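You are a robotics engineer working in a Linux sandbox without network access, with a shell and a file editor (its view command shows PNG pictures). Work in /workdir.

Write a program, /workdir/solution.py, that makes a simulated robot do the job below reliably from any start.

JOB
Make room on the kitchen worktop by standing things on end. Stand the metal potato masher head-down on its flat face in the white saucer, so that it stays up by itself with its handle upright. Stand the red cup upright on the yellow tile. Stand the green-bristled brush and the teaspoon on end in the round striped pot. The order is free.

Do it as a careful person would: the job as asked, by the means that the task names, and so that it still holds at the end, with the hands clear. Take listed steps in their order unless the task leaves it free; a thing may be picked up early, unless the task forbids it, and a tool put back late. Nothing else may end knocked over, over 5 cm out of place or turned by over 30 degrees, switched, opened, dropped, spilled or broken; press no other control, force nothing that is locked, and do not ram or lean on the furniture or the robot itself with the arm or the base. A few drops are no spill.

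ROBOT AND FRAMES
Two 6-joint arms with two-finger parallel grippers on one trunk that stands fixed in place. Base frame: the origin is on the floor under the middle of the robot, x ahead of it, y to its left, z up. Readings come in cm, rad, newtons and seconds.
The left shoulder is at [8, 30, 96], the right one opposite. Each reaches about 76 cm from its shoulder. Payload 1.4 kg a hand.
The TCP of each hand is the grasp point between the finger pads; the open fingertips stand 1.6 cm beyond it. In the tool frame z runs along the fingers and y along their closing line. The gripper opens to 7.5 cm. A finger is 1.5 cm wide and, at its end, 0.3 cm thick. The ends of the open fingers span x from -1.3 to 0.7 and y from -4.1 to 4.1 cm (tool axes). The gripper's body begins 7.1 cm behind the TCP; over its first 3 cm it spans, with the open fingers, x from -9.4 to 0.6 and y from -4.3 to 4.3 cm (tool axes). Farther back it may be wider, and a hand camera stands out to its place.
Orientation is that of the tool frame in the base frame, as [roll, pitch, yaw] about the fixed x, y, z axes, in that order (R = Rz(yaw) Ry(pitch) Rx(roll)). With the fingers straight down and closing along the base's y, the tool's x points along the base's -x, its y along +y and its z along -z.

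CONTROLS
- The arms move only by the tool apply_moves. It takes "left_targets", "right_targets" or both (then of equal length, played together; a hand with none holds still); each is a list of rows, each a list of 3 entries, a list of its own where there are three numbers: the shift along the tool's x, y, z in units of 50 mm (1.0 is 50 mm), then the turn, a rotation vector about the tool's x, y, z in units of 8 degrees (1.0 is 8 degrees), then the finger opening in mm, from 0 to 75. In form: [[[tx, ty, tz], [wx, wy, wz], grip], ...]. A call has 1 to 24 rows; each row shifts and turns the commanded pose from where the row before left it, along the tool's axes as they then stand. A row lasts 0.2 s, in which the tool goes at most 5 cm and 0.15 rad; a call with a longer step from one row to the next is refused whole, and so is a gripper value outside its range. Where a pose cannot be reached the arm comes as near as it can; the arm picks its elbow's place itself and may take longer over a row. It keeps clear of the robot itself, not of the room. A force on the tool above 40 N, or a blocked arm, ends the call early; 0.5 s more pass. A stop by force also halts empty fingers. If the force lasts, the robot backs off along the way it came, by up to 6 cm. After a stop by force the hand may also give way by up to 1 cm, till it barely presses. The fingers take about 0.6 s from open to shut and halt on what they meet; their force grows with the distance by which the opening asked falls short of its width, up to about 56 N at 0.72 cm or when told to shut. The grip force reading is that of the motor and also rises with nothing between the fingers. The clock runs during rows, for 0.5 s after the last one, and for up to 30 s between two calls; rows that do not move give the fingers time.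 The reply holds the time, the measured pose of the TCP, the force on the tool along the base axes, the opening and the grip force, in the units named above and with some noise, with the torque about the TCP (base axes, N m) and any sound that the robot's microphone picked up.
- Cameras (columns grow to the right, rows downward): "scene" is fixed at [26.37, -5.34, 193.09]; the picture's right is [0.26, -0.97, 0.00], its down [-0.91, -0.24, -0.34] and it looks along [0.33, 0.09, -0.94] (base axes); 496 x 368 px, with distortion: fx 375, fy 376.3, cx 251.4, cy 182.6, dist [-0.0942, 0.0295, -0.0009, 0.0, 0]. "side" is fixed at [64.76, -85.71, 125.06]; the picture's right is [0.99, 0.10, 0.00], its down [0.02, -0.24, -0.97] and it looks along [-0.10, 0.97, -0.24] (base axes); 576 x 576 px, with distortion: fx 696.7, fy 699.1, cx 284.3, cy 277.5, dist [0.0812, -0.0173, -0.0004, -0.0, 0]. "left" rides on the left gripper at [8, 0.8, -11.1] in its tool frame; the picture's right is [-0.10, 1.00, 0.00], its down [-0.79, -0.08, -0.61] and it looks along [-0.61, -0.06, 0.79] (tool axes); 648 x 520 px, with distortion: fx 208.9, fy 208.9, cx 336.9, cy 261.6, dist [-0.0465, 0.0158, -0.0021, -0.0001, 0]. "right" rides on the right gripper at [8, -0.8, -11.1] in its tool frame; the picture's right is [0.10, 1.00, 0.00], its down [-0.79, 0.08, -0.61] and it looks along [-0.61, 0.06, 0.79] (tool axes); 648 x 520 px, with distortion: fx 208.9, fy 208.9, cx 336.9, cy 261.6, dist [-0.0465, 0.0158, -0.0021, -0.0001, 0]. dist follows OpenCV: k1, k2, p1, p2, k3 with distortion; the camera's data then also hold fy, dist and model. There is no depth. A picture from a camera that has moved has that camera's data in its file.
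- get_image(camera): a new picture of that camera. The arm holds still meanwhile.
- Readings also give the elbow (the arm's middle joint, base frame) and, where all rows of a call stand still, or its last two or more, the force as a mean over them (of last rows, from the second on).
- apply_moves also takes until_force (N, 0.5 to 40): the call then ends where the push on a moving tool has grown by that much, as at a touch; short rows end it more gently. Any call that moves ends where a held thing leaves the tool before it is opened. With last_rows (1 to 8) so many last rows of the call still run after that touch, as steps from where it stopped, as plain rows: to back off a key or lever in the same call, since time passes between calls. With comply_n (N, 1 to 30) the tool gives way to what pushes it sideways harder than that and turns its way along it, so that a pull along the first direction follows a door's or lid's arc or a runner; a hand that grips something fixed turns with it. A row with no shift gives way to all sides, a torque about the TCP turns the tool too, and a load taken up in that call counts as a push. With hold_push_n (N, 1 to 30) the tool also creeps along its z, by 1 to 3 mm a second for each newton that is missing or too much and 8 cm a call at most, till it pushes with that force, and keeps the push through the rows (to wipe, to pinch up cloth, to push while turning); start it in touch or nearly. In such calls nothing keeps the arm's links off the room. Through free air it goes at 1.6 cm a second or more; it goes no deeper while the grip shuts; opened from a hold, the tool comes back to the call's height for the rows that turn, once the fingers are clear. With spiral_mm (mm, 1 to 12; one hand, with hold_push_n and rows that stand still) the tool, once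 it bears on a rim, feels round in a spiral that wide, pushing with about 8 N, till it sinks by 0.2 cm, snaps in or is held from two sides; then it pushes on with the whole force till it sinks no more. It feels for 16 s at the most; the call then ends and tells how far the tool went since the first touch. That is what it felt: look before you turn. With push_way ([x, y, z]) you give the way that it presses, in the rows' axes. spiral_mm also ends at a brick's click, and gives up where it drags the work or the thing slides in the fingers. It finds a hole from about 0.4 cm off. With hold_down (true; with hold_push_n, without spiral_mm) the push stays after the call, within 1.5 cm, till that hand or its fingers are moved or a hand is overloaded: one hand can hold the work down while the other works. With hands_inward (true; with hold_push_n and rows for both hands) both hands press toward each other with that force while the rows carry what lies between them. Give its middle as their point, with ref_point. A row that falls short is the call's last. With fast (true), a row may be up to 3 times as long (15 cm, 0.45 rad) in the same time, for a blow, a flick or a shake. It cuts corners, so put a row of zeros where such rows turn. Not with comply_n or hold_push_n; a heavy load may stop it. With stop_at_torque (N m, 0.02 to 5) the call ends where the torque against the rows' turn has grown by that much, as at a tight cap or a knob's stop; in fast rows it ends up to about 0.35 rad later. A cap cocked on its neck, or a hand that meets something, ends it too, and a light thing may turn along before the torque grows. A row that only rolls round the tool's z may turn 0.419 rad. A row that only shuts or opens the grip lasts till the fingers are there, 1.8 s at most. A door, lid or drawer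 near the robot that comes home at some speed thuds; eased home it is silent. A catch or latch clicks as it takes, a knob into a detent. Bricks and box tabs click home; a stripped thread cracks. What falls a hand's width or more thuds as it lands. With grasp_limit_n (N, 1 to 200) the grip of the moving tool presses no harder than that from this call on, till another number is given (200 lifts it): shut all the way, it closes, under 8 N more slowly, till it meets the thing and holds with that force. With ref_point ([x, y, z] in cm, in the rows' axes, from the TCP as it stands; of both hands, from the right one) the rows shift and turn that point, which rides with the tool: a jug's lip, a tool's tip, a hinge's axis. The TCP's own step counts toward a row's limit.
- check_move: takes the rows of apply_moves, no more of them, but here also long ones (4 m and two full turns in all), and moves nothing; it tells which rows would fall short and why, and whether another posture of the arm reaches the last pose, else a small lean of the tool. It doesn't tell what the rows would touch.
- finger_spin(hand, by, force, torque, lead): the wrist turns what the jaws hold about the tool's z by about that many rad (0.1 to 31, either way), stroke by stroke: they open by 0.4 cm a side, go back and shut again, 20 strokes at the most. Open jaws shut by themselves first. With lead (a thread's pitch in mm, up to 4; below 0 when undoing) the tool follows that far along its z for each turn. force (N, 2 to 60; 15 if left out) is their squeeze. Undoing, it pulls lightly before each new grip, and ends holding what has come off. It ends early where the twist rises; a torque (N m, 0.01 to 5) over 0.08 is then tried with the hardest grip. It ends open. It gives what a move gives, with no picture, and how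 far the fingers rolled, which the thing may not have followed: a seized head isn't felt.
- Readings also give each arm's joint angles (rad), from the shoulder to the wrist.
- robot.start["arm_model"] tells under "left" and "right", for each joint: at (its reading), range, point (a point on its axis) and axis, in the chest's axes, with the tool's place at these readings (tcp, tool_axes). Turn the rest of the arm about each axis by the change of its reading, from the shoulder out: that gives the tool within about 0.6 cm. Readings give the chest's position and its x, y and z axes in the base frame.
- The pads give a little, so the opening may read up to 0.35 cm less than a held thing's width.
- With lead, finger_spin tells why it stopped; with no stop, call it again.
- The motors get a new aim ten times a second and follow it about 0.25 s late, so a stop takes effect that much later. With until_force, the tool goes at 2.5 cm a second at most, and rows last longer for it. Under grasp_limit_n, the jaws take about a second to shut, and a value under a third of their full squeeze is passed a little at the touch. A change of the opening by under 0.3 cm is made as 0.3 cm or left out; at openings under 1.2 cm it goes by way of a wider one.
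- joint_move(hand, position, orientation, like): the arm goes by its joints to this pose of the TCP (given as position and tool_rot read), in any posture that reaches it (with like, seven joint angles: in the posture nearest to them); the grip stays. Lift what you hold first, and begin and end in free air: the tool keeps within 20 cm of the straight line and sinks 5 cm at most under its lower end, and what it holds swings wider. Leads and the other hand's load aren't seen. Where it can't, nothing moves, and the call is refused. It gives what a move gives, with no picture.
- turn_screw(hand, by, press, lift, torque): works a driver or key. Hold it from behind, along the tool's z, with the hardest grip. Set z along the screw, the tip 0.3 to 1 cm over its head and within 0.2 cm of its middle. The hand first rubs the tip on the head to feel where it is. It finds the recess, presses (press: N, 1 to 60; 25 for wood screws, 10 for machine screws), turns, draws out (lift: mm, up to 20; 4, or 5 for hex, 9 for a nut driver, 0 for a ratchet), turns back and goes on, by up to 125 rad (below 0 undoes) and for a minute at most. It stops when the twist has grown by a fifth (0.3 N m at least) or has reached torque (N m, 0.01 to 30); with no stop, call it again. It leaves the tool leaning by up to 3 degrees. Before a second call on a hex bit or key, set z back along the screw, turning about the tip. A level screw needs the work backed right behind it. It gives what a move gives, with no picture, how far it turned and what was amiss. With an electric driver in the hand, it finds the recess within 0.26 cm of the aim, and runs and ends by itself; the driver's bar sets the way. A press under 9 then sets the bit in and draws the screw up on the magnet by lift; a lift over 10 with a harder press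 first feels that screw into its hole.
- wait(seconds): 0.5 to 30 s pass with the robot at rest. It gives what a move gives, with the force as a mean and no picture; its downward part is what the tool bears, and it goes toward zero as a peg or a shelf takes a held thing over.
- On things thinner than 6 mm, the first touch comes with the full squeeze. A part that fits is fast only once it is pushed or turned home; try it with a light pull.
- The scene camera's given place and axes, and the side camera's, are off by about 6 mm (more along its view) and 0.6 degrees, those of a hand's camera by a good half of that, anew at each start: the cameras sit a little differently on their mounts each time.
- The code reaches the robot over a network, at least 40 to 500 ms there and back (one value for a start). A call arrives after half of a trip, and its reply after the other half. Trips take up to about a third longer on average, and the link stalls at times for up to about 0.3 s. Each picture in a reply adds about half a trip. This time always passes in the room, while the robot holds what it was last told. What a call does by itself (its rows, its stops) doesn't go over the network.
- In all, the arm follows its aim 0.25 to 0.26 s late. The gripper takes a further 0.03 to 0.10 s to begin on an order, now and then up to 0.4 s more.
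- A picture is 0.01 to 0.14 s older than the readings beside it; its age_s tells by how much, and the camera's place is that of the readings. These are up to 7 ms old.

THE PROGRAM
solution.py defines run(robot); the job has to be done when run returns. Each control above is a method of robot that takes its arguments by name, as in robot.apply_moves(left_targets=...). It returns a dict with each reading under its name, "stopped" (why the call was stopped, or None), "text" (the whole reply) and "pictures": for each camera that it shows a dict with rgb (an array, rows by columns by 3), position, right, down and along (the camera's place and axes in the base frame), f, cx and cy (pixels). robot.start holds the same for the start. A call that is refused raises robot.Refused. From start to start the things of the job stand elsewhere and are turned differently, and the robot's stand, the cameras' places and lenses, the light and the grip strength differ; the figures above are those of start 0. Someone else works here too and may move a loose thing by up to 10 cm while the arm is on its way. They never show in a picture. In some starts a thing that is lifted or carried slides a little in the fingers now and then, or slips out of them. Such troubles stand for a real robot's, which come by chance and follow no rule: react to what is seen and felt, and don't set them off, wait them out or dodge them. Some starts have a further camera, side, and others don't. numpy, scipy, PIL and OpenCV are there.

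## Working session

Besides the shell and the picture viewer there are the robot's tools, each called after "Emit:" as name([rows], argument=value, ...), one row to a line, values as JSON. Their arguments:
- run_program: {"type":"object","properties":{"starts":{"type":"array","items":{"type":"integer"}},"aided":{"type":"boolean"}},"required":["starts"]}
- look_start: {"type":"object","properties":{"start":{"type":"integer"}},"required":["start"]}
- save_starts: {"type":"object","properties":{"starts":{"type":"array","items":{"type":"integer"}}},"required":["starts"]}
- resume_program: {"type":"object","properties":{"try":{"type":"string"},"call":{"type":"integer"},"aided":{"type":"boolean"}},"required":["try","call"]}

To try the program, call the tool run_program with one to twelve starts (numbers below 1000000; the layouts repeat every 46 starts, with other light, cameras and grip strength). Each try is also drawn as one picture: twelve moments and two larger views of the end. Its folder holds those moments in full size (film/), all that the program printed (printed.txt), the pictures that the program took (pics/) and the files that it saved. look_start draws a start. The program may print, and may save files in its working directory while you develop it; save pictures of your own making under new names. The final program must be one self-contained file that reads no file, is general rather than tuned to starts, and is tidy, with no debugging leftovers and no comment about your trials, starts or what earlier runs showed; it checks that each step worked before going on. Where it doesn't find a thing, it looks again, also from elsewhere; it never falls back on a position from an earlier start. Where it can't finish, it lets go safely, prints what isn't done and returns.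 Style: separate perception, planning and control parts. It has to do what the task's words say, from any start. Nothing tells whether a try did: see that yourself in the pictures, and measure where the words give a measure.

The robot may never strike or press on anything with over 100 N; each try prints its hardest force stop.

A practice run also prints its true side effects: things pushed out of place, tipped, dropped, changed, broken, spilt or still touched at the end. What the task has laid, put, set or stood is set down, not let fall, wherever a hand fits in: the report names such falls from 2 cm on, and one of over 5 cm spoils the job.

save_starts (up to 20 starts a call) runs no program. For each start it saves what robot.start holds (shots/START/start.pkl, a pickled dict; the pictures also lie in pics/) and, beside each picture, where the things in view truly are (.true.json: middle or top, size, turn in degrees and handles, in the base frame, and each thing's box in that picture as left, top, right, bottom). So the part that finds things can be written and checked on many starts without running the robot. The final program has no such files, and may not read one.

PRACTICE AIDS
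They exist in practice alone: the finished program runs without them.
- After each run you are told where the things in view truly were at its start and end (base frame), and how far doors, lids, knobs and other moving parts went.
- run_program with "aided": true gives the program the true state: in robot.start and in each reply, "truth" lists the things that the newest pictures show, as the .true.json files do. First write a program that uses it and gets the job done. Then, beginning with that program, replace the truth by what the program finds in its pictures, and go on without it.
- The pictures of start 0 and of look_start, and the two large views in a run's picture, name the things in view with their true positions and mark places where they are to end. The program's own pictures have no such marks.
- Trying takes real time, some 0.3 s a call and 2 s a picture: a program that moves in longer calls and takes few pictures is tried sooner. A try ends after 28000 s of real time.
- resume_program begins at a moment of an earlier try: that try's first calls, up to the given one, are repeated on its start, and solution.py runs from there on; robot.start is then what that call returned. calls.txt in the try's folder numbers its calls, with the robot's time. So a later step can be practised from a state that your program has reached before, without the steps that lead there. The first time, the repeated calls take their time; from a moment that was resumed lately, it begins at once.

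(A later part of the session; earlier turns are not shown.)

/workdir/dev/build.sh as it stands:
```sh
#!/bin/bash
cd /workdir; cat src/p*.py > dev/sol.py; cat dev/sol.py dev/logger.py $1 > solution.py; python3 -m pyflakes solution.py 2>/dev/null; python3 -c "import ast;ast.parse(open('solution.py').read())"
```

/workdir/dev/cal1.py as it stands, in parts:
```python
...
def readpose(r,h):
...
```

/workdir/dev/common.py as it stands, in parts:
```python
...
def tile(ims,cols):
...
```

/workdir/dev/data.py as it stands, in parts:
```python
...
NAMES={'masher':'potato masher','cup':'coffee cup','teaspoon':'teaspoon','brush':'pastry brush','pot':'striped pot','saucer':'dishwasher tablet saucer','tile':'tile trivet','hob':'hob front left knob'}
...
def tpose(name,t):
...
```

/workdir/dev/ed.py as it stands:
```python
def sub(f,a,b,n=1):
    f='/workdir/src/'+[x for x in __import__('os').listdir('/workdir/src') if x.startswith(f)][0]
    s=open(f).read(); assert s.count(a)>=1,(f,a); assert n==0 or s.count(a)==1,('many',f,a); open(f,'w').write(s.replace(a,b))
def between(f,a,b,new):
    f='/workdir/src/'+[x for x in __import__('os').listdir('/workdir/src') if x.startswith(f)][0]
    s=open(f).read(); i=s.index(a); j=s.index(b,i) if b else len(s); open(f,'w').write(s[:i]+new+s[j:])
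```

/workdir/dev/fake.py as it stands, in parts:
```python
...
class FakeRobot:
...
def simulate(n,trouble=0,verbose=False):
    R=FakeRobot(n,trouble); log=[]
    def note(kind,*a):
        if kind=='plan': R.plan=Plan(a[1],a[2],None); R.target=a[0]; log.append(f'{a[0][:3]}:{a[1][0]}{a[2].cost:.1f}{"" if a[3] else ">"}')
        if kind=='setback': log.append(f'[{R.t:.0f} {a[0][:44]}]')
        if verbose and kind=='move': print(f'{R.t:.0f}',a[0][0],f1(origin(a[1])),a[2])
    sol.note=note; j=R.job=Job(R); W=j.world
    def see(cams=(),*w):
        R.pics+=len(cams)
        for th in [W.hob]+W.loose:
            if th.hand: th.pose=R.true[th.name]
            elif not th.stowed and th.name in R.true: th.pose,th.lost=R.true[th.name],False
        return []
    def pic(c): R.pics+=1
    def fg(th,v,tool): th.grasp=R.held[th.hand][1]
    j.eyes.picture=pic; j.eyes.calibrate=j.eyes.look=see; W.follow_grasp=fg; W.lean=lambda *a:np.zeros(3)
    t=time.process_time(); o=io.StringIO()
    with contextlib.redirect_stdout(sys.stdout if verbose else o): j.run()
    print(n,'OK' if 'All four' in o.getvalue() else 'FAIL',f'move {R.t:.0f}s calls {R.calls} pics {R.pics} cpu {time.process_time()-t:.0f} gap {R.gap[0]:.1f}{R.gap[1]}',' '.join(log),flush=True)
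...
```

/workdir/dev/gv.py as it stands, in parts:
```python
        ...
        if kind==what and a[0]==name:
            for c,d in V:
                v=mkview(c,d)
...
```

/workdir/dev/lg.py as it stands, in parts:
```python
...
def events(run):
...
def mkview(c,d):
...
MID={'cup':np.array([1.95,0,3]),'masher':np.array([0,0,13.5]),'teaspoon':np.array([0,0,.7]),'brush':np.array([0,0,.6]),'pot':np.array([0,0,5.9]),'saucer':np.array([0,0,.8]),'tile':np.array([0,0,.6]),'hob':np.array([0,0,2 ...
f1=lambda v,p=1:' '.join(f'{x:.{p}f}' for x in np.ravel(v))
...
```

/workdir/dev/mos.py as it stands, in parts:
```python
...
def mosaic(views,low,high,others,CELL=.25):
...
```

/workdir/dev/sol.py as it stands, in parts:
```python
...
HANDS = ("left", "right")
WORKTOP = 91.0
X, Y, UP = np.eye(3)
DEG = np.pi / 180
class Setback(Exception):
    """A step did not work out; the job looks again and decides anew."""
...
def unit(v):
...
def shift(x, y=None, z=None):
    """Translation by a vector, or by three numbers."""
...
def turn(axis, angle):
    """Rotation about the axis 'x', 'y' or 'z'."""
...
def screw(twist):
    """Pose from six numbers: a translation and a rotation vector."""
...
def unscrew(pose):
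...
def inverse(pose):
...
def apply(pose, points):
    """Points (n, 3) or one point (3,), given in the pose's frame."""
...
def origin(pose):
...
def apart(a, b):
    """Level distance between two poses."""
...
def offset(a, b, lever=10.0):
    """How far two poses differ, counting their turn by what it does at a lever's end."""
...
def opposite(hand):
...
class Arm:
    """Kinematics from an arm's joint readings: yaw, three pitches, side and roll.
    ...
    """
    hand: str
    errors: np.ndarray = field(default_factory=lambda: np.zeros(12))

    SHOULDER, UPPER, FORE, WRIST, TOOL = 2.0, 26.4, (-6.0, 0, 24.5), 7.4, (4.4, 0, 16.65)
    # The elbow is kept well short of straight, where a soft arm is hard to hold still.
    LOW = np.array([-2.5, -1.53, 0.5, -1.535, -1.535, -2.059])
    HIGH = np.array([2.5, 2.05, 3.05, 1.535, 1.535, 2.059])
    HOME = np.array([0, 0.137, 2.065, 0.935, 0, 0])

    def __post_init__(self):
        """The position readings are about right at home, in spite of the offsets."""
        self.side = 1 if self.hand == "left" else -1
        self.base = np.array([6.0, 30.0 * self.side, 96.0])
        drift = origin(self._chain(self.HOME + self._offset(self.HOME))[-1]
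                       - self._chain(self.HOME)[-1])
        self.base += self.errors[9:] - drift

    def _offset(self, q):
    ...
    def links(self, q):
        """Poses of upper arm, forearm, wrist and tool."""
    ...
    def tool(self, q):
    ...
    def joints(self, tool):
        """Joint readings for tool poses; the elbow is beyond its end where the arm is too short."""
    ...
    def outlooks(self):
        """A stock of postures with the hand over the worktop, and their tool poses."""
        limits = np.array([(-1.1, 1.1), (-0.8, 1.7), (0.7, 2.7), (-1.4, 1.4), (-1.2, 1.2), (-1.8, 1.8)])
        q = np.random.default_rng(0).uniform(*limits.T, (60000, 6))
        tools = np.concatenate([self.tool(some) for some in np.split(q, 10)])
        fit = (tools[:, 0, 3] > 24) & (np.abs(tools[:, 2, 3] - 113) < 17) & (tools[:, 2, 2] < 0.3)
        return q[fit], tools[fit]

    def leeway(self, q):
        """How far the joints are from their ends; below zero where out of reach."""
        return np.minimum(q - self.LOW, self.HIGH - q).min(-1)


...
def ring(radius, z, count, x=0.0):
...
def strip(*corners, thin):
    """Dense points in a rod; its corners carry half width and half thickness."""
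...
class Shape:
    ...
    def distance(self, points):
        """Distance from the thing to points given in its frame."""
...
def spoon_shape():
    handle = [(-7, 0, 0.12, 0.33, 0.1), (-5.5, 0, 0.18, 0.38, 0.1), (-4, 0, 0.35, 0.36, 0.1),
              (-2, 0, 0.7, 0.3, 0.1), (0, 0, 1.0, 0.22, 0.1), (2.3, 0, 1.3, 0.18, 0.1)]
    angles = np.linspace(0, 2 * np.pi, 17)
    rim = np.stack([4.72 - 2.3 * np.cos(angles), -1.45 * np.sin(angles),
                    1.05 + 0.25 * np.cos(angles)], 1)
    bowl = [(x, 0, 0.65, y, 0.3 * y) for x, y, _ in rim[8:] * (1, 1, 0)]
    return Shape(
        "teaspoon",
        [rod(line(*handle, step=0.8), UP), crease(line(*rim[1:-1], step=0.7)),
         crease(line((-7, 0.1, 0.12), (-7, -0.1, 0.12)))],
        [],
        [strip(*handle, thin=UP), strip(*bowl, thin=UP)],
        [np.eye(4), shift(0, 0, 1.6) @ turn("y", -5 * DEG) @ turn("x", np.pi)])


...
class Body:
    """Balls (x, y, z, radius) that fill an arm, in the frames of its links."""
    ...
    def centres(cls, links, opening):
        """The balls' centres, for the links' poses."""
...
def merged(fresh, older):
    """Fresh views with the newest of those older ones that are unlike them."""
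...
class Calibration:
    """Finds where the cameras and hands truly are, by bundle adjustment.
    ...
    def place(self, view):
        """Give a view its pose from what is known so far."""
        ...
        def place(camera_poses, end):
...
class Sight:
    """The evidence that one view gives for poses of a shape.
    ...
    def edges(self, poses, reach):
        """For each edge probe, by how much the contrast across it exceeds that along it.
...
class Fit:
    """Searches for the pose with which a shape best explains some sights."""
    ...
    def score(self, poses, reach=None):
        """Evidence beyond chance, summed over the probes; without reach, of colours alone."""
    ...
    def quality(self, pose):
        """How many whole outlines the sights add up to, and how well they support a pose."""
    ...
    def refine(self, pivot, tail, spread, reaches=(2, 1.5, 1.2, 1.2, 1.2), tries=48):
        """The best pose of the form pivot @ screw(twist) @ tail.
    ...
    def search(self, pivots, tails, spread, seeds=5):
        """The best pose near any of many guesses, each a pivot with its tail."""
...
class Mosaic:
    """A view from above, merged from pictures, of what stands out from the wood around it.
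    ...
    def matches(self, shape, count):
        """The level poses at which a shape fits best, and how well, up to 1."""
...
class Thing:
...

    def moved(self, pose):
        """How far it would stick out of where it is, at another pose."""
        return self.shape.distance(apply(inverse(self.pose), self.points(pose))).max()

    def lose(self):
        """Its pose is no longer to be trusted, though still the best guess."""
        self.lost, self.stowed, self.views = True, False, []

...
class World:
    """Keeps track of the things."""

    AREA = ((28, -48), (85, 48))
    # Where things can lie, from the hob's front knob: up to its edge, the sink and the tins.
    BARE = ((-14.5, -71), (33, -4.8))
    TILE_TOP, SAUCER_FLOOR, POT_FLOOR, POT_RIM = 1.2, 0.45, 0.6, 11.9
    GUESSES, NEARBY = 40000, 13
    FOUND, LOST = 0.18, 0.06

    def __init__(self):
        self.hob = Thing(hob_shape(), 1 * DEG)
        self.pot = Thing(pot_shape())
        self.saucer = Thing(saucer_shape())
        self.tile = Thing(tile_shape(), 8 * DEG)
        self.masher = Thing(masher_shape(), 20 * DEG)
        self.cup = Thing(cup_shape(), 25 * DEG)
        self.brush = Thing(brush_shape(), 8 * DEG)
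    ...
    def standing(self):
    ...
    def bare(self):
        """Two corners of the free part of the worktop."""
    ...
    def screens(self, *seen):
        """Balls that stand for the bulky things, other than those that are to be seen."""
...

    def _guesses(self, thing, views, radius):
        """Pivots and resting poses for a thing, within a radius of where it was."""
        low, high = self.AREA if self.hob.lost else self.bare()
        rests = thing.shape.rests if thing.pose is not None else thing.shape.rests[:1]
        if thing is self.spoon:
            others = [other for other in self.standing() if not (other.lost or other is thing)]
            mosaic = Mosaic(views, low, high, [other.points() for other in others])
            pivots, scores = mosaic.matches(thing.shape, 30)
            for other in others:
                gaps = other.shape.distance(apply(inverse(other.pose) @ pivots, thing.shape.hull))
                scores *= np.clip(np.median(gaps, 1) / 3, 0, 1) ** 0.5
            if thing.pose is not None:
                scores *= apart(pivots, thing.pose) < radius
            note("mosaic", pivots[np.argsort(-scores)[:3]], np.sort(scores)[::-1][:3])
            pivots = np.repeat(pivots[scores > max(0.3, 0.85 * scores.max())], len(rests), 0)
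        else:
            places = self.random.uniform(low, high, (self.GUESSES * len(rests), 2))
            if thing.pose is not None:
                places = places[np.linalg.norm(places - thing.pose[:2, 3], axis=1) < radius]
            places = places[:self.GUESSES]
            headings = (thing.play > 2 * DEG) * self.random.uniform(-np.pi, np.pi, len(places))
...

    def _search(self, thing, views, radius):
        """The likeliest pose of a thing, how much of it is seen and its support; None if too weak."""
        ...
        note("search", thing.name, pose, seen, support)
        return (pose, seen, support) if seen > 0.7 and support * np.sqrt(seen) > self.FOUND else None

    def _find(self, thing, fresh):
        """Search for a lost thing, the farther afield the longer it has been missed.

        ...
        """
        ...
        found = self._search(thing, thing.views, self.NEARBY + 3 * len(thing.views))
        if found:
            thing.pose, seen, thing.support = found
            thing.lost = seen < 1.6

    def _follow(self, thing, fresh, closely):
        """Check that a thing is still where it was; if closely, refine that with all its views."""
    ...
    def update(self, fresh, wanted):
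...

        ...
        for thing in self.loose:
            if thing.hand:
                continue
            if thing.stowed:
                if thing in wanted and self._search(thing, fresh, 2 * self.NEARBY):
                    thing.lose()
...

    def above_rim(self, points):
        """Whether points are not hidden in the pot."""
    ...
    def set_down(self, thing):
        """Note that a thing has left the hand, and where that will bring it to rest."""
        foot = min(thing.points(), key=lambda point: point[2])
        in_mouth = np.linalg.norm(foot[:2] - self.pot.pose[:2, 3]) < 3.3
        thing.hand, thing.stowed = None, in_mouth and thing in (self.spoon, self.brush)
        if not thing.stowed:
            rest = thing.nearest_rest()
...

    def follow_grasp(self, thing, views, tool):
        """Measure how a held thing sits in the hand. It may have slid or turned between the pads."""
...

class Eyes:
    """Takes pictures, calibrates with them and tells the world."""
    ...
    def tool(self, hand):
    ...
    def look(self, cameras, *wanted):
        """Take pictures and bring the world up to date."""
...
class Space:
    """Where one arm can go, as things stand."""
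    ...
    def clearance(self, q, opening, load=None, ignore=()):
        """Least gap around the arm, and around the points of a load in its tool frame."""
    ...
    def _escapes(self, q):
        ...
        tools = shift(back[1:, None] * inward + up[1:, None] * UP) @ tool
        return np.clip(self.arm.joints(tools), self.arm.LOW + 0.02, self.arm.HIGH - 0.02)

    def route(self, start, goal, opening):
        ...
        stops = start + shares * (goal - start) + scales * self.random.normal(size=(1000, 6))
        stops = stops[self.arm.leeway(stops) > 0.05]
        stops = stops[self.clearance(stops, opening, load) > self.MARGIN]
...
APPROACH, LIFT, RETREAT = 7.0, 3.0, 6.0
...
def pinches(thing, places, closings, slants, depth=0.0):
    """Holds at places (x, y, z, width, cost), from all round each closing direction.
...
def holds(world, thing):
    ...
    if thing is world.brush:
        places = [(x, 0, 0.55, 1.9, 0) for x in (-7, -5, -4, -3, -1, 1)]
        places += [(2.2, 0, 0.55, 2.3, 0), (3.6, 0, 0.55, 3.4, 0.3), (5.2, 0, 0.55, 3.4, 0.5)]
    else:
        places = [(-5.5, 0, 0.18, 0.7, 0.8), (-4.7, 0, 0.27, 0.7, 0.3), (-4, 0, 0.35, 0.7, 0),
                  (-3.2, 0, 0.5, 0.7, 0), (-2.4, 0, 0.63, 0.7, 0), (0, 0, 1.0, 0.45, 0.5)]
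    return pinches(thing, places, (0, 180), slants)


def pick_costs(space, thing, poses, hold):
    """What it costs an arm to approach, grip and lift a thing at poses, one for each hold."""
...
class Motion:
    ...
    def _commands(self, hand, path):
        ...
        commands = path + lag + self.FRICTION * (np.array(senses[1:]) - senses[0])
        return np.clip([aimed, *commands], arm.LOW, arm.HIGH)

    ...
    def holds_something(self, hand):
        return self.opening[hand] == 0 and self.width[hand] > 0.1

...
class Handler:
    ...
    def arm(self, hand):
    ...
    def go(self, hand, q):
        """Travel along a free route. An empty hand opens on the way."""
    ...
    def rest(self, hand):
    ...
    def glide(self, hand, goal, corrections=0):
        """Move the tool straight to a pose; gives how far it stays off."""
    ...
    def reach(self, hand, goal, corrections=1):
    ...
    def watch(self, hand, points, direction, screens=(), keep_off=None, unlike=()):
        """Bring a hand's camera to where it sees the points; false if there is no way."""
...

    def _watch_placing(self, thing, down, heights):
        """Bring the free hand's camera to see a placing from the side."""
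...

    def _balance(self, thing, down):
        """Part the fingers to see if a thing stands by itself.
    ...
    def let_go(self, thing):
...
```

```bash
cd /workdir/dev; export OMP_NUM_THREADS=1 OPENBLAS_NUM_THREADS=1; cp -r ../src ../src_011; cat > e.py <<'E'
from ed import *
# elbow
sub('p1','''    HOME = np.array([0, 0.137, 2.065, 0.935, 0, 0])
''','''    HOME = np.array([0, 0.137, 2.065, 0.935, 0, 0])
    ELBOW_IN_TRANSIT = 0.75
''')
sub('p1','''    def leeway(self, q):''','''    def within_limits(self, q, least_elbow=LOW[2]):
        """The nearest posture allowed; an arm that is too straight draws its hand in."""
        short = np.maximum(least_elbow - q[..., 2:3], 0)
        return np.clip(q + short * (0, -0.49, 1, -0.51, 0, 0), self.LOW, self.HIGH)

    def leeway(self, q):''')
sub('p1','''        limits = np.array([(-1.1, 1.1), (-0.8, 1.7), (0.7, 2.7), (-1.4, 1.4), (-1.2, 1.2), (-1.8, 1.8)])
        q = np.random.default_rng(0).uniform(*limits.T, (60000, 6))
''','''        q = np.random.default_rng(0).uniform((-1.1, -0.8, self.ELBOW_IN_TRANSIT, -1.4, -1.2, -1.8),
                                             (1.1, 1.7, 2.7, 1.4, 1.2, 1.8), (60000, 6))
''')
sub('p8','return np.clip([aimed, *commands], arm.LOW, arm.HIGH)','return arm.within_limits(np.array([aimed, *commands]))')
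sub('p7','return np.clip(self.arm.joints(tools), self.arm.LOW + 0.02, self.arm.HIGH - 0.02)','return self.arm.within_limits(self.arm.joints(tools), self.arm.ELBOW_IN_TRANSIT)')
sub('p7','stops = stops[self.arm.leeway(stops) > 0.05]','stops = stops[(self.arm.leeway(stops) > 0.05) & (stops[:, 2] > self.arm.ELBOW_IN_TRANSIT)]')
# spoon: one rest
sub('p2','''        [strip(*handle, thin=UP), strip(*bowl, thin=UP)],
        [np.eye(4), shift(0, 0, 1.6) @ turn("y", -5 * DEG) @ turn("x", np.pi)])''','''        [strip(*handle, thin=UP), strip(*bowl, thin=UP)])''')
# world
sub('p6','self.lost, self.stowed, self.views = True, False, []','self.lost, self.views = True, []')
sub('p6','''    FOUND, LOST = 0.18, 0.06
''','''    FOUND, LOST, TWO_VIEWS = 0.18, 0.06, 1.6
''')
between('p6','''            others = [other for other in self.standing() if not''','''        else:
            places = self.random''','''            mosaic = Mosaic(views, low + (1.2, 0), high, [other.points() for other in self._others(thing)])
            pivots, scores = mosaic.matches(thing.shape, 30)
            scores *= np.clip(self._elbow_room(thing, pivots) / 3, 0, 1) ** 0.5
            if thing.pose is not None:
                scores *= apart(pivots, thing.pose) < radius
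            note("mosaic", pivots[np.argsort(-scores)[:3]], np.sort(scores)[::-1][:3])
            pivots = pivots[scores > max(0.3, 0.85 * scores.max())]
''')
sub('p6','''    def _guesses(self''','''    def _others(self, thing):
        return [other for other in self.standing() if not (other.lost or other is thing)]

    def _elbow_room(self, thing, poses):
        """How far most of a thing would be from the others, and from the worktop's edge."""
        points = apply(poses, thing.shape.hull)
        gaps = [other.shape.distance(apply(inverse(other.pose), points)) for other in self._others(thing)]
        return np.median(gaps + [points[..., 0] - self.bare()[0, 0]], -1).min(0)

    def _guesses(self''')
sub('p6','''        return (pose, seen, support) if seen > 0.7 and support * np.sqrt(seen) > self.FOUND else None
''','''        if thing in (self.spoon, self.brush) and self._elbow_room(thing, pose) < 0.8:
            return None
        return (pose, seen, support) if seen > 0.7 and support * np.sqrt(seen) > self.FOUND else None
''')
sub('p6','''        if found:
            thing.pose, seen, thing.support = found
            thing.lost = seen < 1.6
''','''        if found:
            thing.pose, seen, thing.support = found
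            if seen > self.TWO_VIEWS:
                thing.lost = thing.stowed = False
''')
between('p6','''            if thing.stowed:
                if thing in wanted''','''    def above_rim''','''            if thing.lost and (thing in wanted or thing in (self.pot, self.masher)):
                self._find(thing, fresh)
            elif thing.lost:
                thing.views = merged(fresh, thing.views)
            elif not thing.stowed:
                self._follow(thing, fresh, thing in wanted)
            elif thing in wanted:
                stray = self._search(thing, fresh, 2 * self.NEARBY)
                if stray and stray[1] > self.TWO_VIEWS:
                    thing.lose()

''')
between('p6','    def follow_grasp','class Eyes','''    def seen_grasp(self, thing, views, tool):
        """How a held thing sits in the hand, or None if that can't be made out.

        It may have slid or turned between the pads, or be caught askew.
        """
        fit = Fit([Sight(view, thing.shape, tool, self.screens(thing), False) for view in views])
        spread = np.r_[0.25, 0.15, 0.25, np.array([1, 2, 1]) * DEG]
        best = fit.refine(np.eye(4), thing.grasp, spread, (3, 2, 1.5, 1.2, 1.2, 1.2), 64)
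        kept = best
        for scatter in (2.5, 0, 2.5, 0, 15 * DEG, 0), (0.5, 0, 0.5, 10 * DEG, 5 * DEG, 10 * DEG):
            slips = screw(self.random.normal(size=(6000, 6)) * scatter)
            slips = slips[thing.shape.distance(origin(inverse(slips @ thing.grasp))) < 1.2][:500]
            rival = fit.search(slips, np.tile(thing.grasp, (len(slips), 1, 1)), 2 * spread, 3)
            if fit.score(rival, 1.2) > 1.15 * max(fit.score(best, 1.2), 0) + 3:
                best = rival
        seen, support = fit.quality(best)
        note("grasp", thing.name, tool @ best, seen, support, unscrew(best @ inverse(thing.grasp)),
             tool @ thing.grasp, tool @ kept, tool @ best, fit.score(kept, 1.2), fit.score(best, 1.2))
        return best if seen > 0.3 and support > self.LOST else None


''')
E
python3 e.py; bash build.sh; cat > fg.py <<'E'
"""replay of the grasp measurements with the present code"""
from lg import *
import sol
sol.note=lambda *a:None
ims=[]
for run in sys.argv[2:]:
    V=[];T={};t=0;last={};held=None
    for kind,cpu,a in events(run):
        if kind=='move': V=[]; t=a[3]['time']; last={h:readpose(a[3],h) for h in HANDS}
        if kind=='cal': arms={h:Arm(h,a[0][Calibration.SPAN[h]][:12]) for h in HANDS}
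        if kind=='gripped': held=a[1]
        if kind=='picture':
            V.append((a[0],a[1]))
            for e in a[2] or []:
                if 'centre' in e: T[e['name']]=e
        if kind=='grasp' and a[0][0] in sys.argv[1]:
            W=World(); th={x.name:x for x in W.loose}[a[0]]; tool=arms[held].tool(Arm(held).joints(last[held]))
            W.pot.pose=tpose('pot',T[NAMES['pot']]); W.pot.lost=False
            th.grasp=inverse(tool)@a[5]; VV=[mkview(*x) for x in V]; c=time.process_time(); g=W.seen_grasp(th,VV,tool); c=time.process_time()-c
            e=lambda P:f1(apply(P,MID[a[0]])-T[NAMES[a[0]]]['centre'])
            if g is None: print(run,t,a[0],'None'); continue
            q=Fit([Sight(v,th.shape,tool,W.screens(th),False) for v in VV]).quality(g)
            print(run[:3]+run[9:],f'{t:.0f}',a[0][0],'old',e(a[1]),'new',e(tool@g),'q',f1(q,2),f'chg {np.linalg.norm(th.points(g)-th.points(th.grasp),axis=1).max():.1f} dif {np.linalg.norm(th.points(tool@g)-th.points(a[1]),axis=1).max():.1f} {c:.1f}s')
E
(python3 fg.py mtb 011_start52 011_start47 011_start46 > a.txt 2>&1 & python3 fg.py mtb 011_start57 011_start68 011_start90  >b.txt 2>&1; wait); cat a.txt b.txt
```

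```text
01152 108 m old 0.2 0.3 5.8 new 0.3 0.6 5.9 q 1.68 0.14 chg 6.2 dif 0.8 0.2s
01152 122 m old -0.3 -0.1 -0.1 new -0.3 -0.6 0.2 q 1.23 0.30 chg 5.7 dif 1.0 0.2s
01152 136 m old -0.3 0.4 0.4 new -0.3 0.4 0.4 q 1.29 0.31 chg 0.4 dif 0.0 0.2s
01152 142 m old -0.2 0.3 0.3 new -0.2 0.3 0.3 q 1.06 0.37 chg 0.3 dif 0.0 0.2s
01152 230 t old 0.2 0.1 0.3 new 0.1 0.3 0.5 q 1.57 0.21 chg 1.1 dif 0.7 0.1s
01152 237 t old 0.4 0.1 0.3 new 0.2 0.4 -0.1 q 1.02 0.22 chg 0.7 dif 0.5 0.1s
01152 496 b old 0.1 -1.2 0.4 new 0.2 0.3 0.2 q 2.02 0.16 chg 5.3 dif 5.0 0.2s
01152 504 b old 0.2 -1.5 0.2 new 0.3 0.1 0.3 q 1.33 0.23 chg 4.1 dif 4.4 0.1s
01147 109 m old 0.0 0.0 -0.3 new -0.0 0.1 -0.2 q 1.63 0.22 chg 0.3 dif 0.3 0.2s
01147 117 m old -0.0 -0.0 0.2 new -0.0 -0.0 0.2 q 1.09 0.30 chg 0.4 dif 0.0 0.2s
01147 277 t old 0.2 -0.2 0.4 new 0.0 -2.9 0.1 q 2.67 0.12 chg 4.6 dif 4.3 0.1s
01147 285 t old 0.1 0.5 0.2 new 0.2 0.7 0.6 q 1.10 0.20 chg 2.5 dif 1.8 0.1s
01147 341 b old 0.2 0.2 -0.0 new 0.1 0.2 0.1 q 1.37 0.29 chg 0.4 dif 0.2 0.1s
01147 346 b old 0.0 0.1 -0.1 new 0.1 0.2 -0.1 q 1.00 0.36 chg 0.2 dif 0.2 0.1s
01146 102 m old 0.4 0.0 -0.1 new 0.2 -0.1 -0.1 q 1.87 0.27 chg 0.3 dif 0.4 0.2s
01146 108 m old 0.1 -0.2 -0.1 new 0.1 -0.2 -0.1 q 1.14 0.33 chg 0.2 dif 0.0 0.2s
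01146 185 t old 0.2 0.0 0.4 new 0.2 -0.2 0.3 q 0.57 0.16 chg 0.3 dif 0.4 0.1s
01146 237 t old 0.4 -0.2 0.1 new 0.5 -0.1 0.0 q 1.95 0.17 chg 2.1 dif 0.5 0.1s
01146 244 t old 0.3 -0.0 0.0 new 0.4 -0.0 0.1 q 1.98 0.18 chg 0.4 dif 0.1 0.1s
01146 251 t old 0.2 -0.0 0.1 new 0.2 -0.0 0.0 q 1.18 0.26 chg 0.1 dif 0.1 0.1s
01146 294 b old 0.5 -0.1 0.4 new 0.4 -0.1 0.4 q 1.71 0.25 chg 0.4 dif 0.2 0.2s
01146 300 b old 0.2 -0.1 0.3 new 0.1 -0.1 0.5 q 1.19 0.29 chg 0.2 dif 0.2 0.1s
01157 110 m old 0.4 0.3 -0.3 new 0.3 0.3 -0.1 q 1.19 0.25 chg 0.8 dif 0.5 0.2s
01157 119 m old 0.2 0.3 -0.3 new 0.2 0.3 -0.3 q 1.09 0.29 chg 0.2 dif 0.0 0.2s
01157 210 t old 0.6 0.5 -0.5 new 0.5 0.7 -0.6 q 1.48 0.17 chg 0.5 dif 0.3 0.1s
01157 307 t old 0.1 1.2 0.6 new 0.1 1.2 0.5 q 2.02 0.12 chg 1.0 dif 0.1 0.1s
01157 314 t old 0.1 1.2 0.2 new 0.1 1.2 0.2 q 1.10 0.18 chg 0.4 dif 0.0 0.1s
01157 366 b old 0.4 -0.0 0.5 new 0.3 0.0 0.5 q 1.69 0.21 chg 0.5 dif 0.2 0.2s
01157 372 b old 0.3 0.4 0.4 new 0.3 0.4 0.4 q 1.06 0.25 chg 0.9 dif 0.0 0.1s
01168 103 m old -0.2 0.3 -0.5 new -0.3 0.2 -0.3 q 1.26 0.32 chg 0.4 dif 0.4 0.2s
01168 107 m old -0.2 0.2 -0.5 new -0.2 0.2 -0.5 q 1.09 0.37 chg 0.4 dif 0.0 0.2s
01168 198 t old 0.4 -0.9 0.2 new 0.4 -0.9 0.1 q 1.48 0.15 chg 0.5 dif 0.1 0.1s
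01168 203 t old 0.4 -0.7 0.2 new 0.3 -0.7 -0.2 q 1.12 0.18 chg 0.3 dif 0.5 0.1s
01168 244 b old -0.6 -0.6 0.2 new -0.5 -0.4 0.1 q 1.48 0.21 chg 0.7 dif 0.5 0.1s
01168 297 b old 0.4 -0.0 0.2 new 0.3 0.0 0.1 q 1.90 0.15 chg 0.3 dif 0.2 0.2s
01168 303 b old 0.2 0.0 0.0 new 0.2 0.0 0.0 q 1.13 0.25 chg 0.2 dif 0.0 0.1s
01190 126 m old -0.0 0.1 -0.5 new -0.0 0.1 -0.2 q 1.49 0.21 chg 0.4 dif 0.3 0.2s
01190 135 m old -0.0 -0.0 -0.3 new -0.0 -0.0 -0.3 q 1.18 0.29 chg 0.4 dif 0.0 0.2s
01190 249 t old 0.4 0.2 0.3 new 0.4 0.3 0.7 q 1.62 0.13 chg 0.7 dif 0.6 0.1s
01190 259 t old 0.4 -0.0 0.2 new 0.1 0.1 0.2 q 1.10 0.18 chg 0.3 dif 0.4 0.1s
01190 330 b old 0.4 0.3 0.3 new 0.2 0.3 0.1 q 1.48 0.31 chg 1.1 dif 0.7 0.1s
01190 338 b old 0.0 0.1 0.4 new -0.0 0.2 0.5 q 1.27 0.30 chg 0.3 dif 0.2 0.1s
```

```bash
cd /workdir/dev; export OMP_NUM_THREADS=1 OPENBLAS_NUM_THREADS=1; sed -i 's/            for c,d in V:/            for c,d in [x for x in V if x[0]!="scene"]:/' gv.py; python3 gv.py teaspoon grasp 011_start47 011_start57 011_start68 011_start90 011_start46 011_start52
```

```text
(no output)
```

View /workdir/view/gv.png

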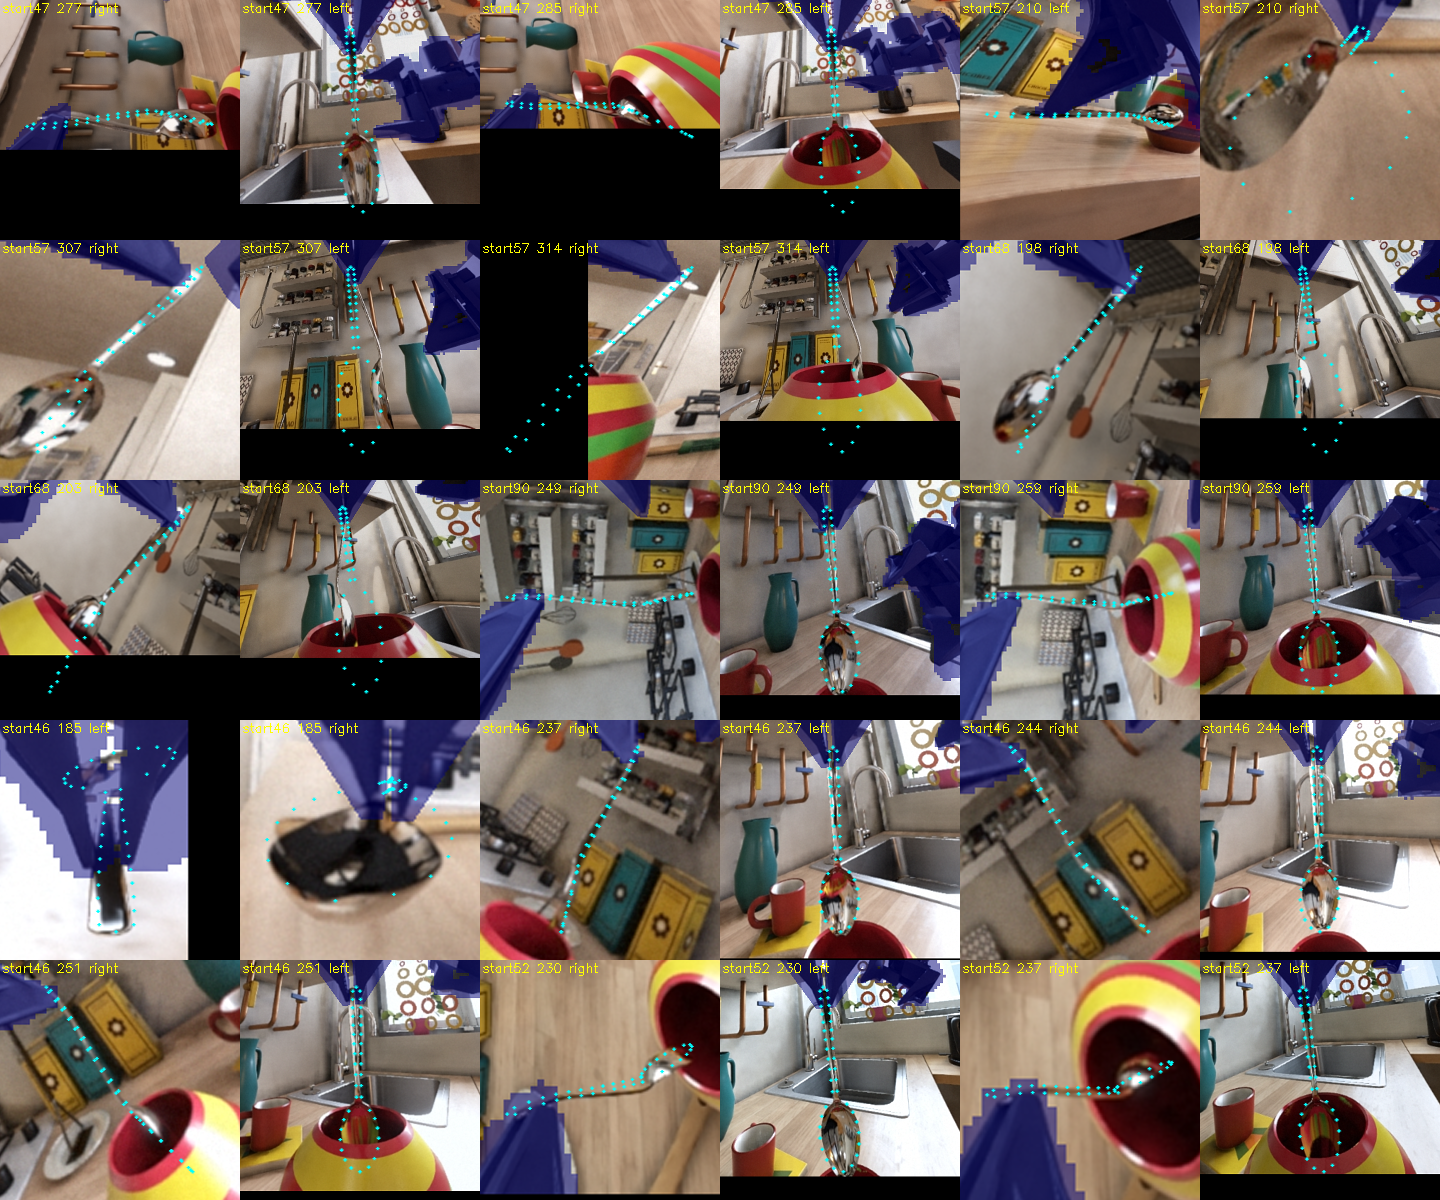

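```bash
cd /workdir/dev; export OMP_NUM_THREADS=1 OPENBLAS_NUM_THREADS=1; cat > e.py <<'E'
from ed import *
between('p6','    def seen_grasp','class Eyes','''    def _seats(self, thing, width):
        """The grasp as believed, or as it may be if the spoon's flat handle has rolled over."""
        if thing is not self.spoon or (width < 0.35) == (abs(thing.grasp[1, 2]) > 0.7):
            return [thing.grasp]
        axis = thing.shape.edges[:, 0]
        pivot = shift(axis[np.linalg.norm(apply(thing.grasp, axis) - UP, axis=1).argmin()])
        return thing.grasp @ pivot @ turn("x", np.array([90, -90]) * DEG) @ inverse(pivot)

    def seen_grasp(self, thing, views, tool, width):
        """How a held thing sits in the hand, or None if that can't be made out.

        It may have slid or turned between the pads, and the brush may be caught askew.
        """
        fit = Fit([Sight(view, thing.shape, tool, self.screens(thing), False) for view in views])
        spread = np.r_[0.25, 0.15, 0.25, np.array([1, 2, 1]) * DEG]
        seat = best = max((fit.refine(np.eye(4), seat, spread, (3, 2, 1.5, 1.2, 1.2, 1.2), 64)
                           for seat in self._seats(thing, width)), key=lambda pose: fit.score(pose, 1.2))
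        slid, askew = (2.5, 0, 2.5, 0, 15 * DEG, 0), (0.5, 0, 0.5, 10 * DEG, 5 * DEG, 10 * DEG)
        for scatter in [slid] + [askew] * (thing is self.brush):
            slips = screw(self.random.normal(size=(6000, 6)) * scatter)
            slips = slips[thing.shape.distance(origin(inverse(slips @ seat))) < 1.2][:500]
            if len(slips):
                rival = fit.search(slips, np.tile(seat, (len(slips), 1, 1)), 2 * spread, 4)
                if (fit.score(rival, 1.2) > 1.15 * max(fit.score(best, 1.2), 0) + 3
                        and fit.quality(rival)[1] > 1.1 * fit.quality(best)[1]):
                    best = rival
        seen, support = fit.quality(best)
        note("grasp", thing.name, tool @ best, seen, support, unscrew(best @ inverse(thing.grasp)),
             tool @ thing.grasp, tool @ seat, tool @ best, fit.score(seat, 1.2), fit.score(best, 1.2))
        return best if seen > 0.3 and support > self.LOST else None


''')
sub('p8','self.width[hand] > 0.1','self.width[hand] > 0.05')
between('p8','    def _watch_placing','    def _balance','''    def _watch_placing(self, thing, down, heights, unlike=()):
        """Bring the free hand's camera to see a placing from the side, the foot above all."""
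        hand, other = thing.hand, opposite(thing.hand)
        path = np.array([shift(height * UP) @ down for height in heights]
                        + [down, down @ shift(0, 0, -RETREAT)])
        balls = Body.centres(self.arm(hand).links(self.arm(hand).joints(path)), 3.0)
        points = apply(path[:-1] @ thing.grasp, thing.shape.hull[:10]).reshape(-1, 3)
        points = np.r_[points[self.world.above_rim(points)],
                       ring(3.5, 0, 10)[0] + thing.foot(path[0] @ thing.grasp)]
        side = unit(np.cross(down[:3, 2], UP) + 0.01 * Y)
        side *= np.sign(side @ (self.arm(other).base - origin(down)))
        self.watch(other, points, side + 0.5 * UP, self.world.screens(thing), balls.reshape(-1, 3), unlike)

    def _check_placing(self, thing, place, cameras):
        """Look at a held thing and at its base; gives the pictures."""
        if not self.motion.holds_something(thing.hand):
            raise Setback(f"the {thing.name} is no longer in the hand")
        views = self.eyes.look(cameras, place.base)
        if place.base and place.base.lost:
            raise Setback(f"the {place.base.name} is not where it was")
        return views

    def _measure_grasp(self, thing, place, down, views):
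        """Update how a thing sits in the hand. A great change is checked from another side."""
        hand, other = thing.hand, opposite(thing.hand)
        tool, width = self.eyes.tool(hand), self.motion.width[hand]
        grasp = self.world.seen_grasp(thing, views, tool, width)
        if grasp is None or np.abs(thing.points(grasp) - thing.points(thing.grasp)).max() > 2:
            self._watch_placing(thing, down, place.stops, [self.motion.joints[other]])
            views = self._check_placing(thing, place, [other, hand])
            grasp = self.world.seen_grasp(thing, views, tool, width)
        if grasp is not None:
            thing.grasp = grasp

    def _line_up(self, thing, place, down):
        """Bring a held thing down stop by stop over its place; gives the tool's pose for the end."""
        hand, other = thing.hand, opposite(thing.hand)
        stance = shift(-place.centre) @ down @ thing.grasp
        slender = thing is not self.world.cup
        if slender:
            self._watch_placing(thing, down, place.stops)
        aim = down
        for n, height in enumerate(place.stops):
            if n:
                self.reach(hand, shift(height * UP) @ aim)
            views = self._check_placing(thing, place, [other] * slender + [hand] + ["scene"] * (n == 0))
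            if slender:
                self._measure_grasp(thing, place, down, views)
            aim = shift(place.centre) @ stance @ inverse(thing.grasp)
            if offset(aim, down) > 2.2:
                raise Setback(f"the {thing.name} or its place has shifted")
            self.reach(hand, shift(height * UP) @ aim, 1 + (n == 0))
        return aim

    def put(self, thing, place, down):
        """Carry a thing to a place and set it down there, with the tool at about the pose down."""
        hand = thing.hand
        hover = shift(place.stops[0] * UP) @ down
        if offset(self.eyes.tool(hand), hover) > 5:
            self.rest(opposite(hand))
        self.go(hand, self.arm(hand).joints(hover))
        try:
            aim = shift(-place.press * UP) @ self._line_up(thing, place, down)
            if place.base is self.world.pot:
                self._sink(thing, aim, place.stops[-1])
            else:
                self.glide(hand, aim)
        except Setback:
            if self.motion.holds_something(hand):
                tool = self.eyes.tool(hand)
                self.glide(hand, shift(max(hover[2, 3] - tool[2, 3], 0) * UP) @ tool)
            raise
        if place.base is self.world.saucer:
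            self._balance(thing, aim)
        self.let_go(thing)

    def _sink(self, thing, down, height):
        """Lower a thing from a height to the pot's floor.

        Where it lands on what is in there, it is swung about the mouth and tried beside that.
        """
        hand, space = thing.hand, Space(self.eyes, thing.hand)
        mouth = self.world.pot.pose @ shift(self.world.POT_RIM * UP)
        tilts = np.r_[[0 * UP], ring(12 * DEG, 0, 6)[0][[1, 4, 0, 3, 2, 5]], [0 * UP]]
        for tilt, slack in zip(tilts, np.linspace(1.2, 2.6, len(tilts))):
            swing = mouth @ screw(np.r_[0, 0, 0, tilt]) @ inverse(mouth)
            above, below = swing @ shift(height * UP) @ down, swing @ down
            q = self.arm(hand).joints(np.array([above, below]))
            if tilt.any() and space.clearance(q, self.motion.width[hand]).min() < 0:
                continue
            self.glide(hand, above)
            self.glide(hand, below, 1)
            note("sink", self.eyes.tool(hand)[2, 3] - below[2, 3])
            if self.eyes.tool(hand)[2, 3] - below[2, 3] < slack:
                return
            self.glide(hand, above)
        raise Setback(f"the {thing.name} does not go down into the pot")

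''')
sub('p6','''    def moved(self, pose):''','''    def foot(self, pose=None):
        """Its lowest point."""
        return min(self.points(pose), key=lambda point: point[2])

    def moved(self, pose):''')
sub('p6','''        foot = min(thing.points(), key=lambda point: point[2])
        in_mouth = np.linalg.norm(foot[:2] - self.pot.pose[:2, 3]) < 3.3
        thing.hand, thing.stowed = None, in_mouth and thing in (self.spoon, self.brush)
''','''        points = thing.points()
        at_rim = points[np.abs(points[:, 2] - WORKTOP - self.POT_RIM).argmin()]
        in_mouth = np.linalg.norm(at_rim[:2] - self.pot.pose[:2, 3]) < 3.3
        upright = abs(thing.pose[2, 0]) > 0.8
        thing.hand, thing.stowed = None, in_mouth and upright and thing in (self.spoon, self.brush)
''')
sub('p9','''        if thing.hand:
            tool = self.eyes.tool(thing.hand)
            height = thing.points(tool @ thing.grasp)[:, 2].min() - WORKTOP
''','''        if thing.hand:
            tool = self.eyes.tool(thing.hand)
            height = thing.foot(tool @ thing.grasp)[2] - WORKTOP
''')
# brush: no slanted grips at the shoulder
sub('p7','''        places = [(x, 0, 0.55, 1.9, 0) for x in (-7, -5, -4, -3, -1, 1)]
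        places += [(2.2, 0, 0.55, 2.3, 0), (3.6, 0, 0.55, 3.4, 0.3), (5.2, 0, 0.55, 3.4, 0.5)]
    else:
        places = [(-5.5, 0, 0.18, 0.7, 0.8), (-4.7, 0, 0.27, 0.7, 0.3), (-4, 0, 0.35, 0.7, 0),
                  (-3.2, 0, 0.5, 0.7, 0), (-2.4, 0, 0.63, 0.7, 0), (0, 0, 1.0, 0.45, 0.5)]
    return pinches(thing, places, (0, 180), slants)
''','''        places = [(x, 0, 0.55, 1.9, 0) for x in (-7, -5, -4, -3, -1, 1)]
        places += [(2.2, 0, 0.55, 2.3, 0), (3.6, 0, 0.55, 3.4, 0.3), (5.2, 0, 0.55, 3.4, 0.5)]
        hold = pinches(thing, places, (0, 180), slants)
        # Slanted fingers would jam on the shoulder between handle and head.
        return hold[(hold.width < 3.3) | (np.abs(hold.tools[:, 0, 1]) < 0.2)]
    places = [(-5.5, 0, 0.18, 0.7, 0.8), (-4.7, 0, 0.27, 0.7, 0.3), (-4, 0, 0.35, 0.7, 0),
              (-3.2, 0, 0.5, 0.7, 0), (-2.4, 0, 0.63, 0.7, 0), (0, 0, 1.0, 0.45, 0.5)]
    return pinches(thing, places, (0, 180), slants)
''')
E
python3 e.py; bash build.sh
sed -i "s/g=W.seen_grasp(th,VV,tool)/g=W.seen_grasp(th,VV,tool,wd[held])/; s/if kind=='move': V=\[\]; t=a\[3\]\['time'\];/if kind=='move': V=[]; wd={h:a[3][h+'_grip_width'] for h in HANDS}; t=a[3]['time'];/" fg.py
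sed -i "s/    def fg(th,v,tool): th.grasp=R.held\[th.hand\]\[1\]/    def fg(th,v,tool,w): return R.held[th.hand][1]/; s/W.follow_grasp=fg/W.seen_grasp=fg/" fake.py
(python3 fg.py t 011_start52 011_start47 011_start46 > a.txt 2>&1 & python3 fg.py t 011_start57 011_start68 011_start90  >b.txt 2>&1; wait); cat a.txt b.txt; python3 fg.py b 011_start52
```

```text
01152 230 t old 0.2 0.1 0.3 new 0.1 0.3 0.5 q 1.57 0.21 chg 1.1 dif 0.7 0.1s
01152 237 t old 0.4 0.1 0.3 new 0.2 0.4 -0.1 q 1.02 0.22 chg 0.7 dif 0.5 0.1s
01147 277 t old 0.2 -0.2 0.4 new 0.1 -0.2 0.4 q 1.73 0.11 chg 0.6 dif 0.2 0.1s
01147 285 t old 0.1 0.5 0.2 new 0.1 1.0 -1.5 q 1.00 0.23 chg 3.2 dif 2.4 0.1s
01146 185 t old 0.2 0.0 0.4 new 0.2 -0.2 0.3 q 0.57 0.16 chg 0.3 dif 0.4 0.1s
01146 237 t old 0.4 -0.2 0.1 new -0.1 -0.1 1.2 q 1.85 0.13 chg 0.3 dif 1.7 0.1s
01146 244 t old 0.3 -0.0 0.0 new 0.4 -0.0 0.1 q 1.98 0.18 chg 0.4 dif 0.1 0.1s
01146 251 t old 0.2 -0.0 0.1 new 0.2 -0.0 0.0 q 1.18 0.26 chg 0.1 dif 0.1 0.1s
01157 210 t old 0.6 0.5 -0.5 new 0.2 -0.3 0.1 q 1.32 0.22 chg 3.3 dif 3.0 0.1s
01157 307 t old 0.1 1.2 0.6 new 0.4 0.1 0.1 q 1.65 0.21 chg 2.5 dif 3.4 0.1s
01157 314 t old 0.1 1.2 0.2 new 0.1 1.1 0.3 q 1.10 0.16 chg 2.3 dif 2.3 0.1s
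01168 198 t old 0.4 -0.9 0.2 new 0.0 -0.9 -0.1 q 1.45 0.17 chg 2.7 dif 2.8 0.1s
01168 203 t old 0.4 -0.7 0.2 new 0.2 0.0 0.6 q 1.20 0.24 chg 3.7 dif 3.4 0.1s
01190 249 t old 0.4 0.2 0.3 new 0.4 0.3 0.7 q 1.62 0.13 chg 0.7 dif 0.6 0.1s
01190 259 t old 0.4 -0.0 0.2 new 0.1 0.1 0.2 q 1.10 0.18 chg 0.3 dif 0.4 0.1s
01152 496 b old 0.1 -1.2 0.4 new 0.2 0.3 -0.1 q 1.94 0.20 chg 5.3 dif 5.0 0.2s
01152 504 b old 0.2 -1.5 0.2 new 0.3 0.0 0.2 q 1.38 0.31 chg 4.8 dif 5.1 0.2s
```

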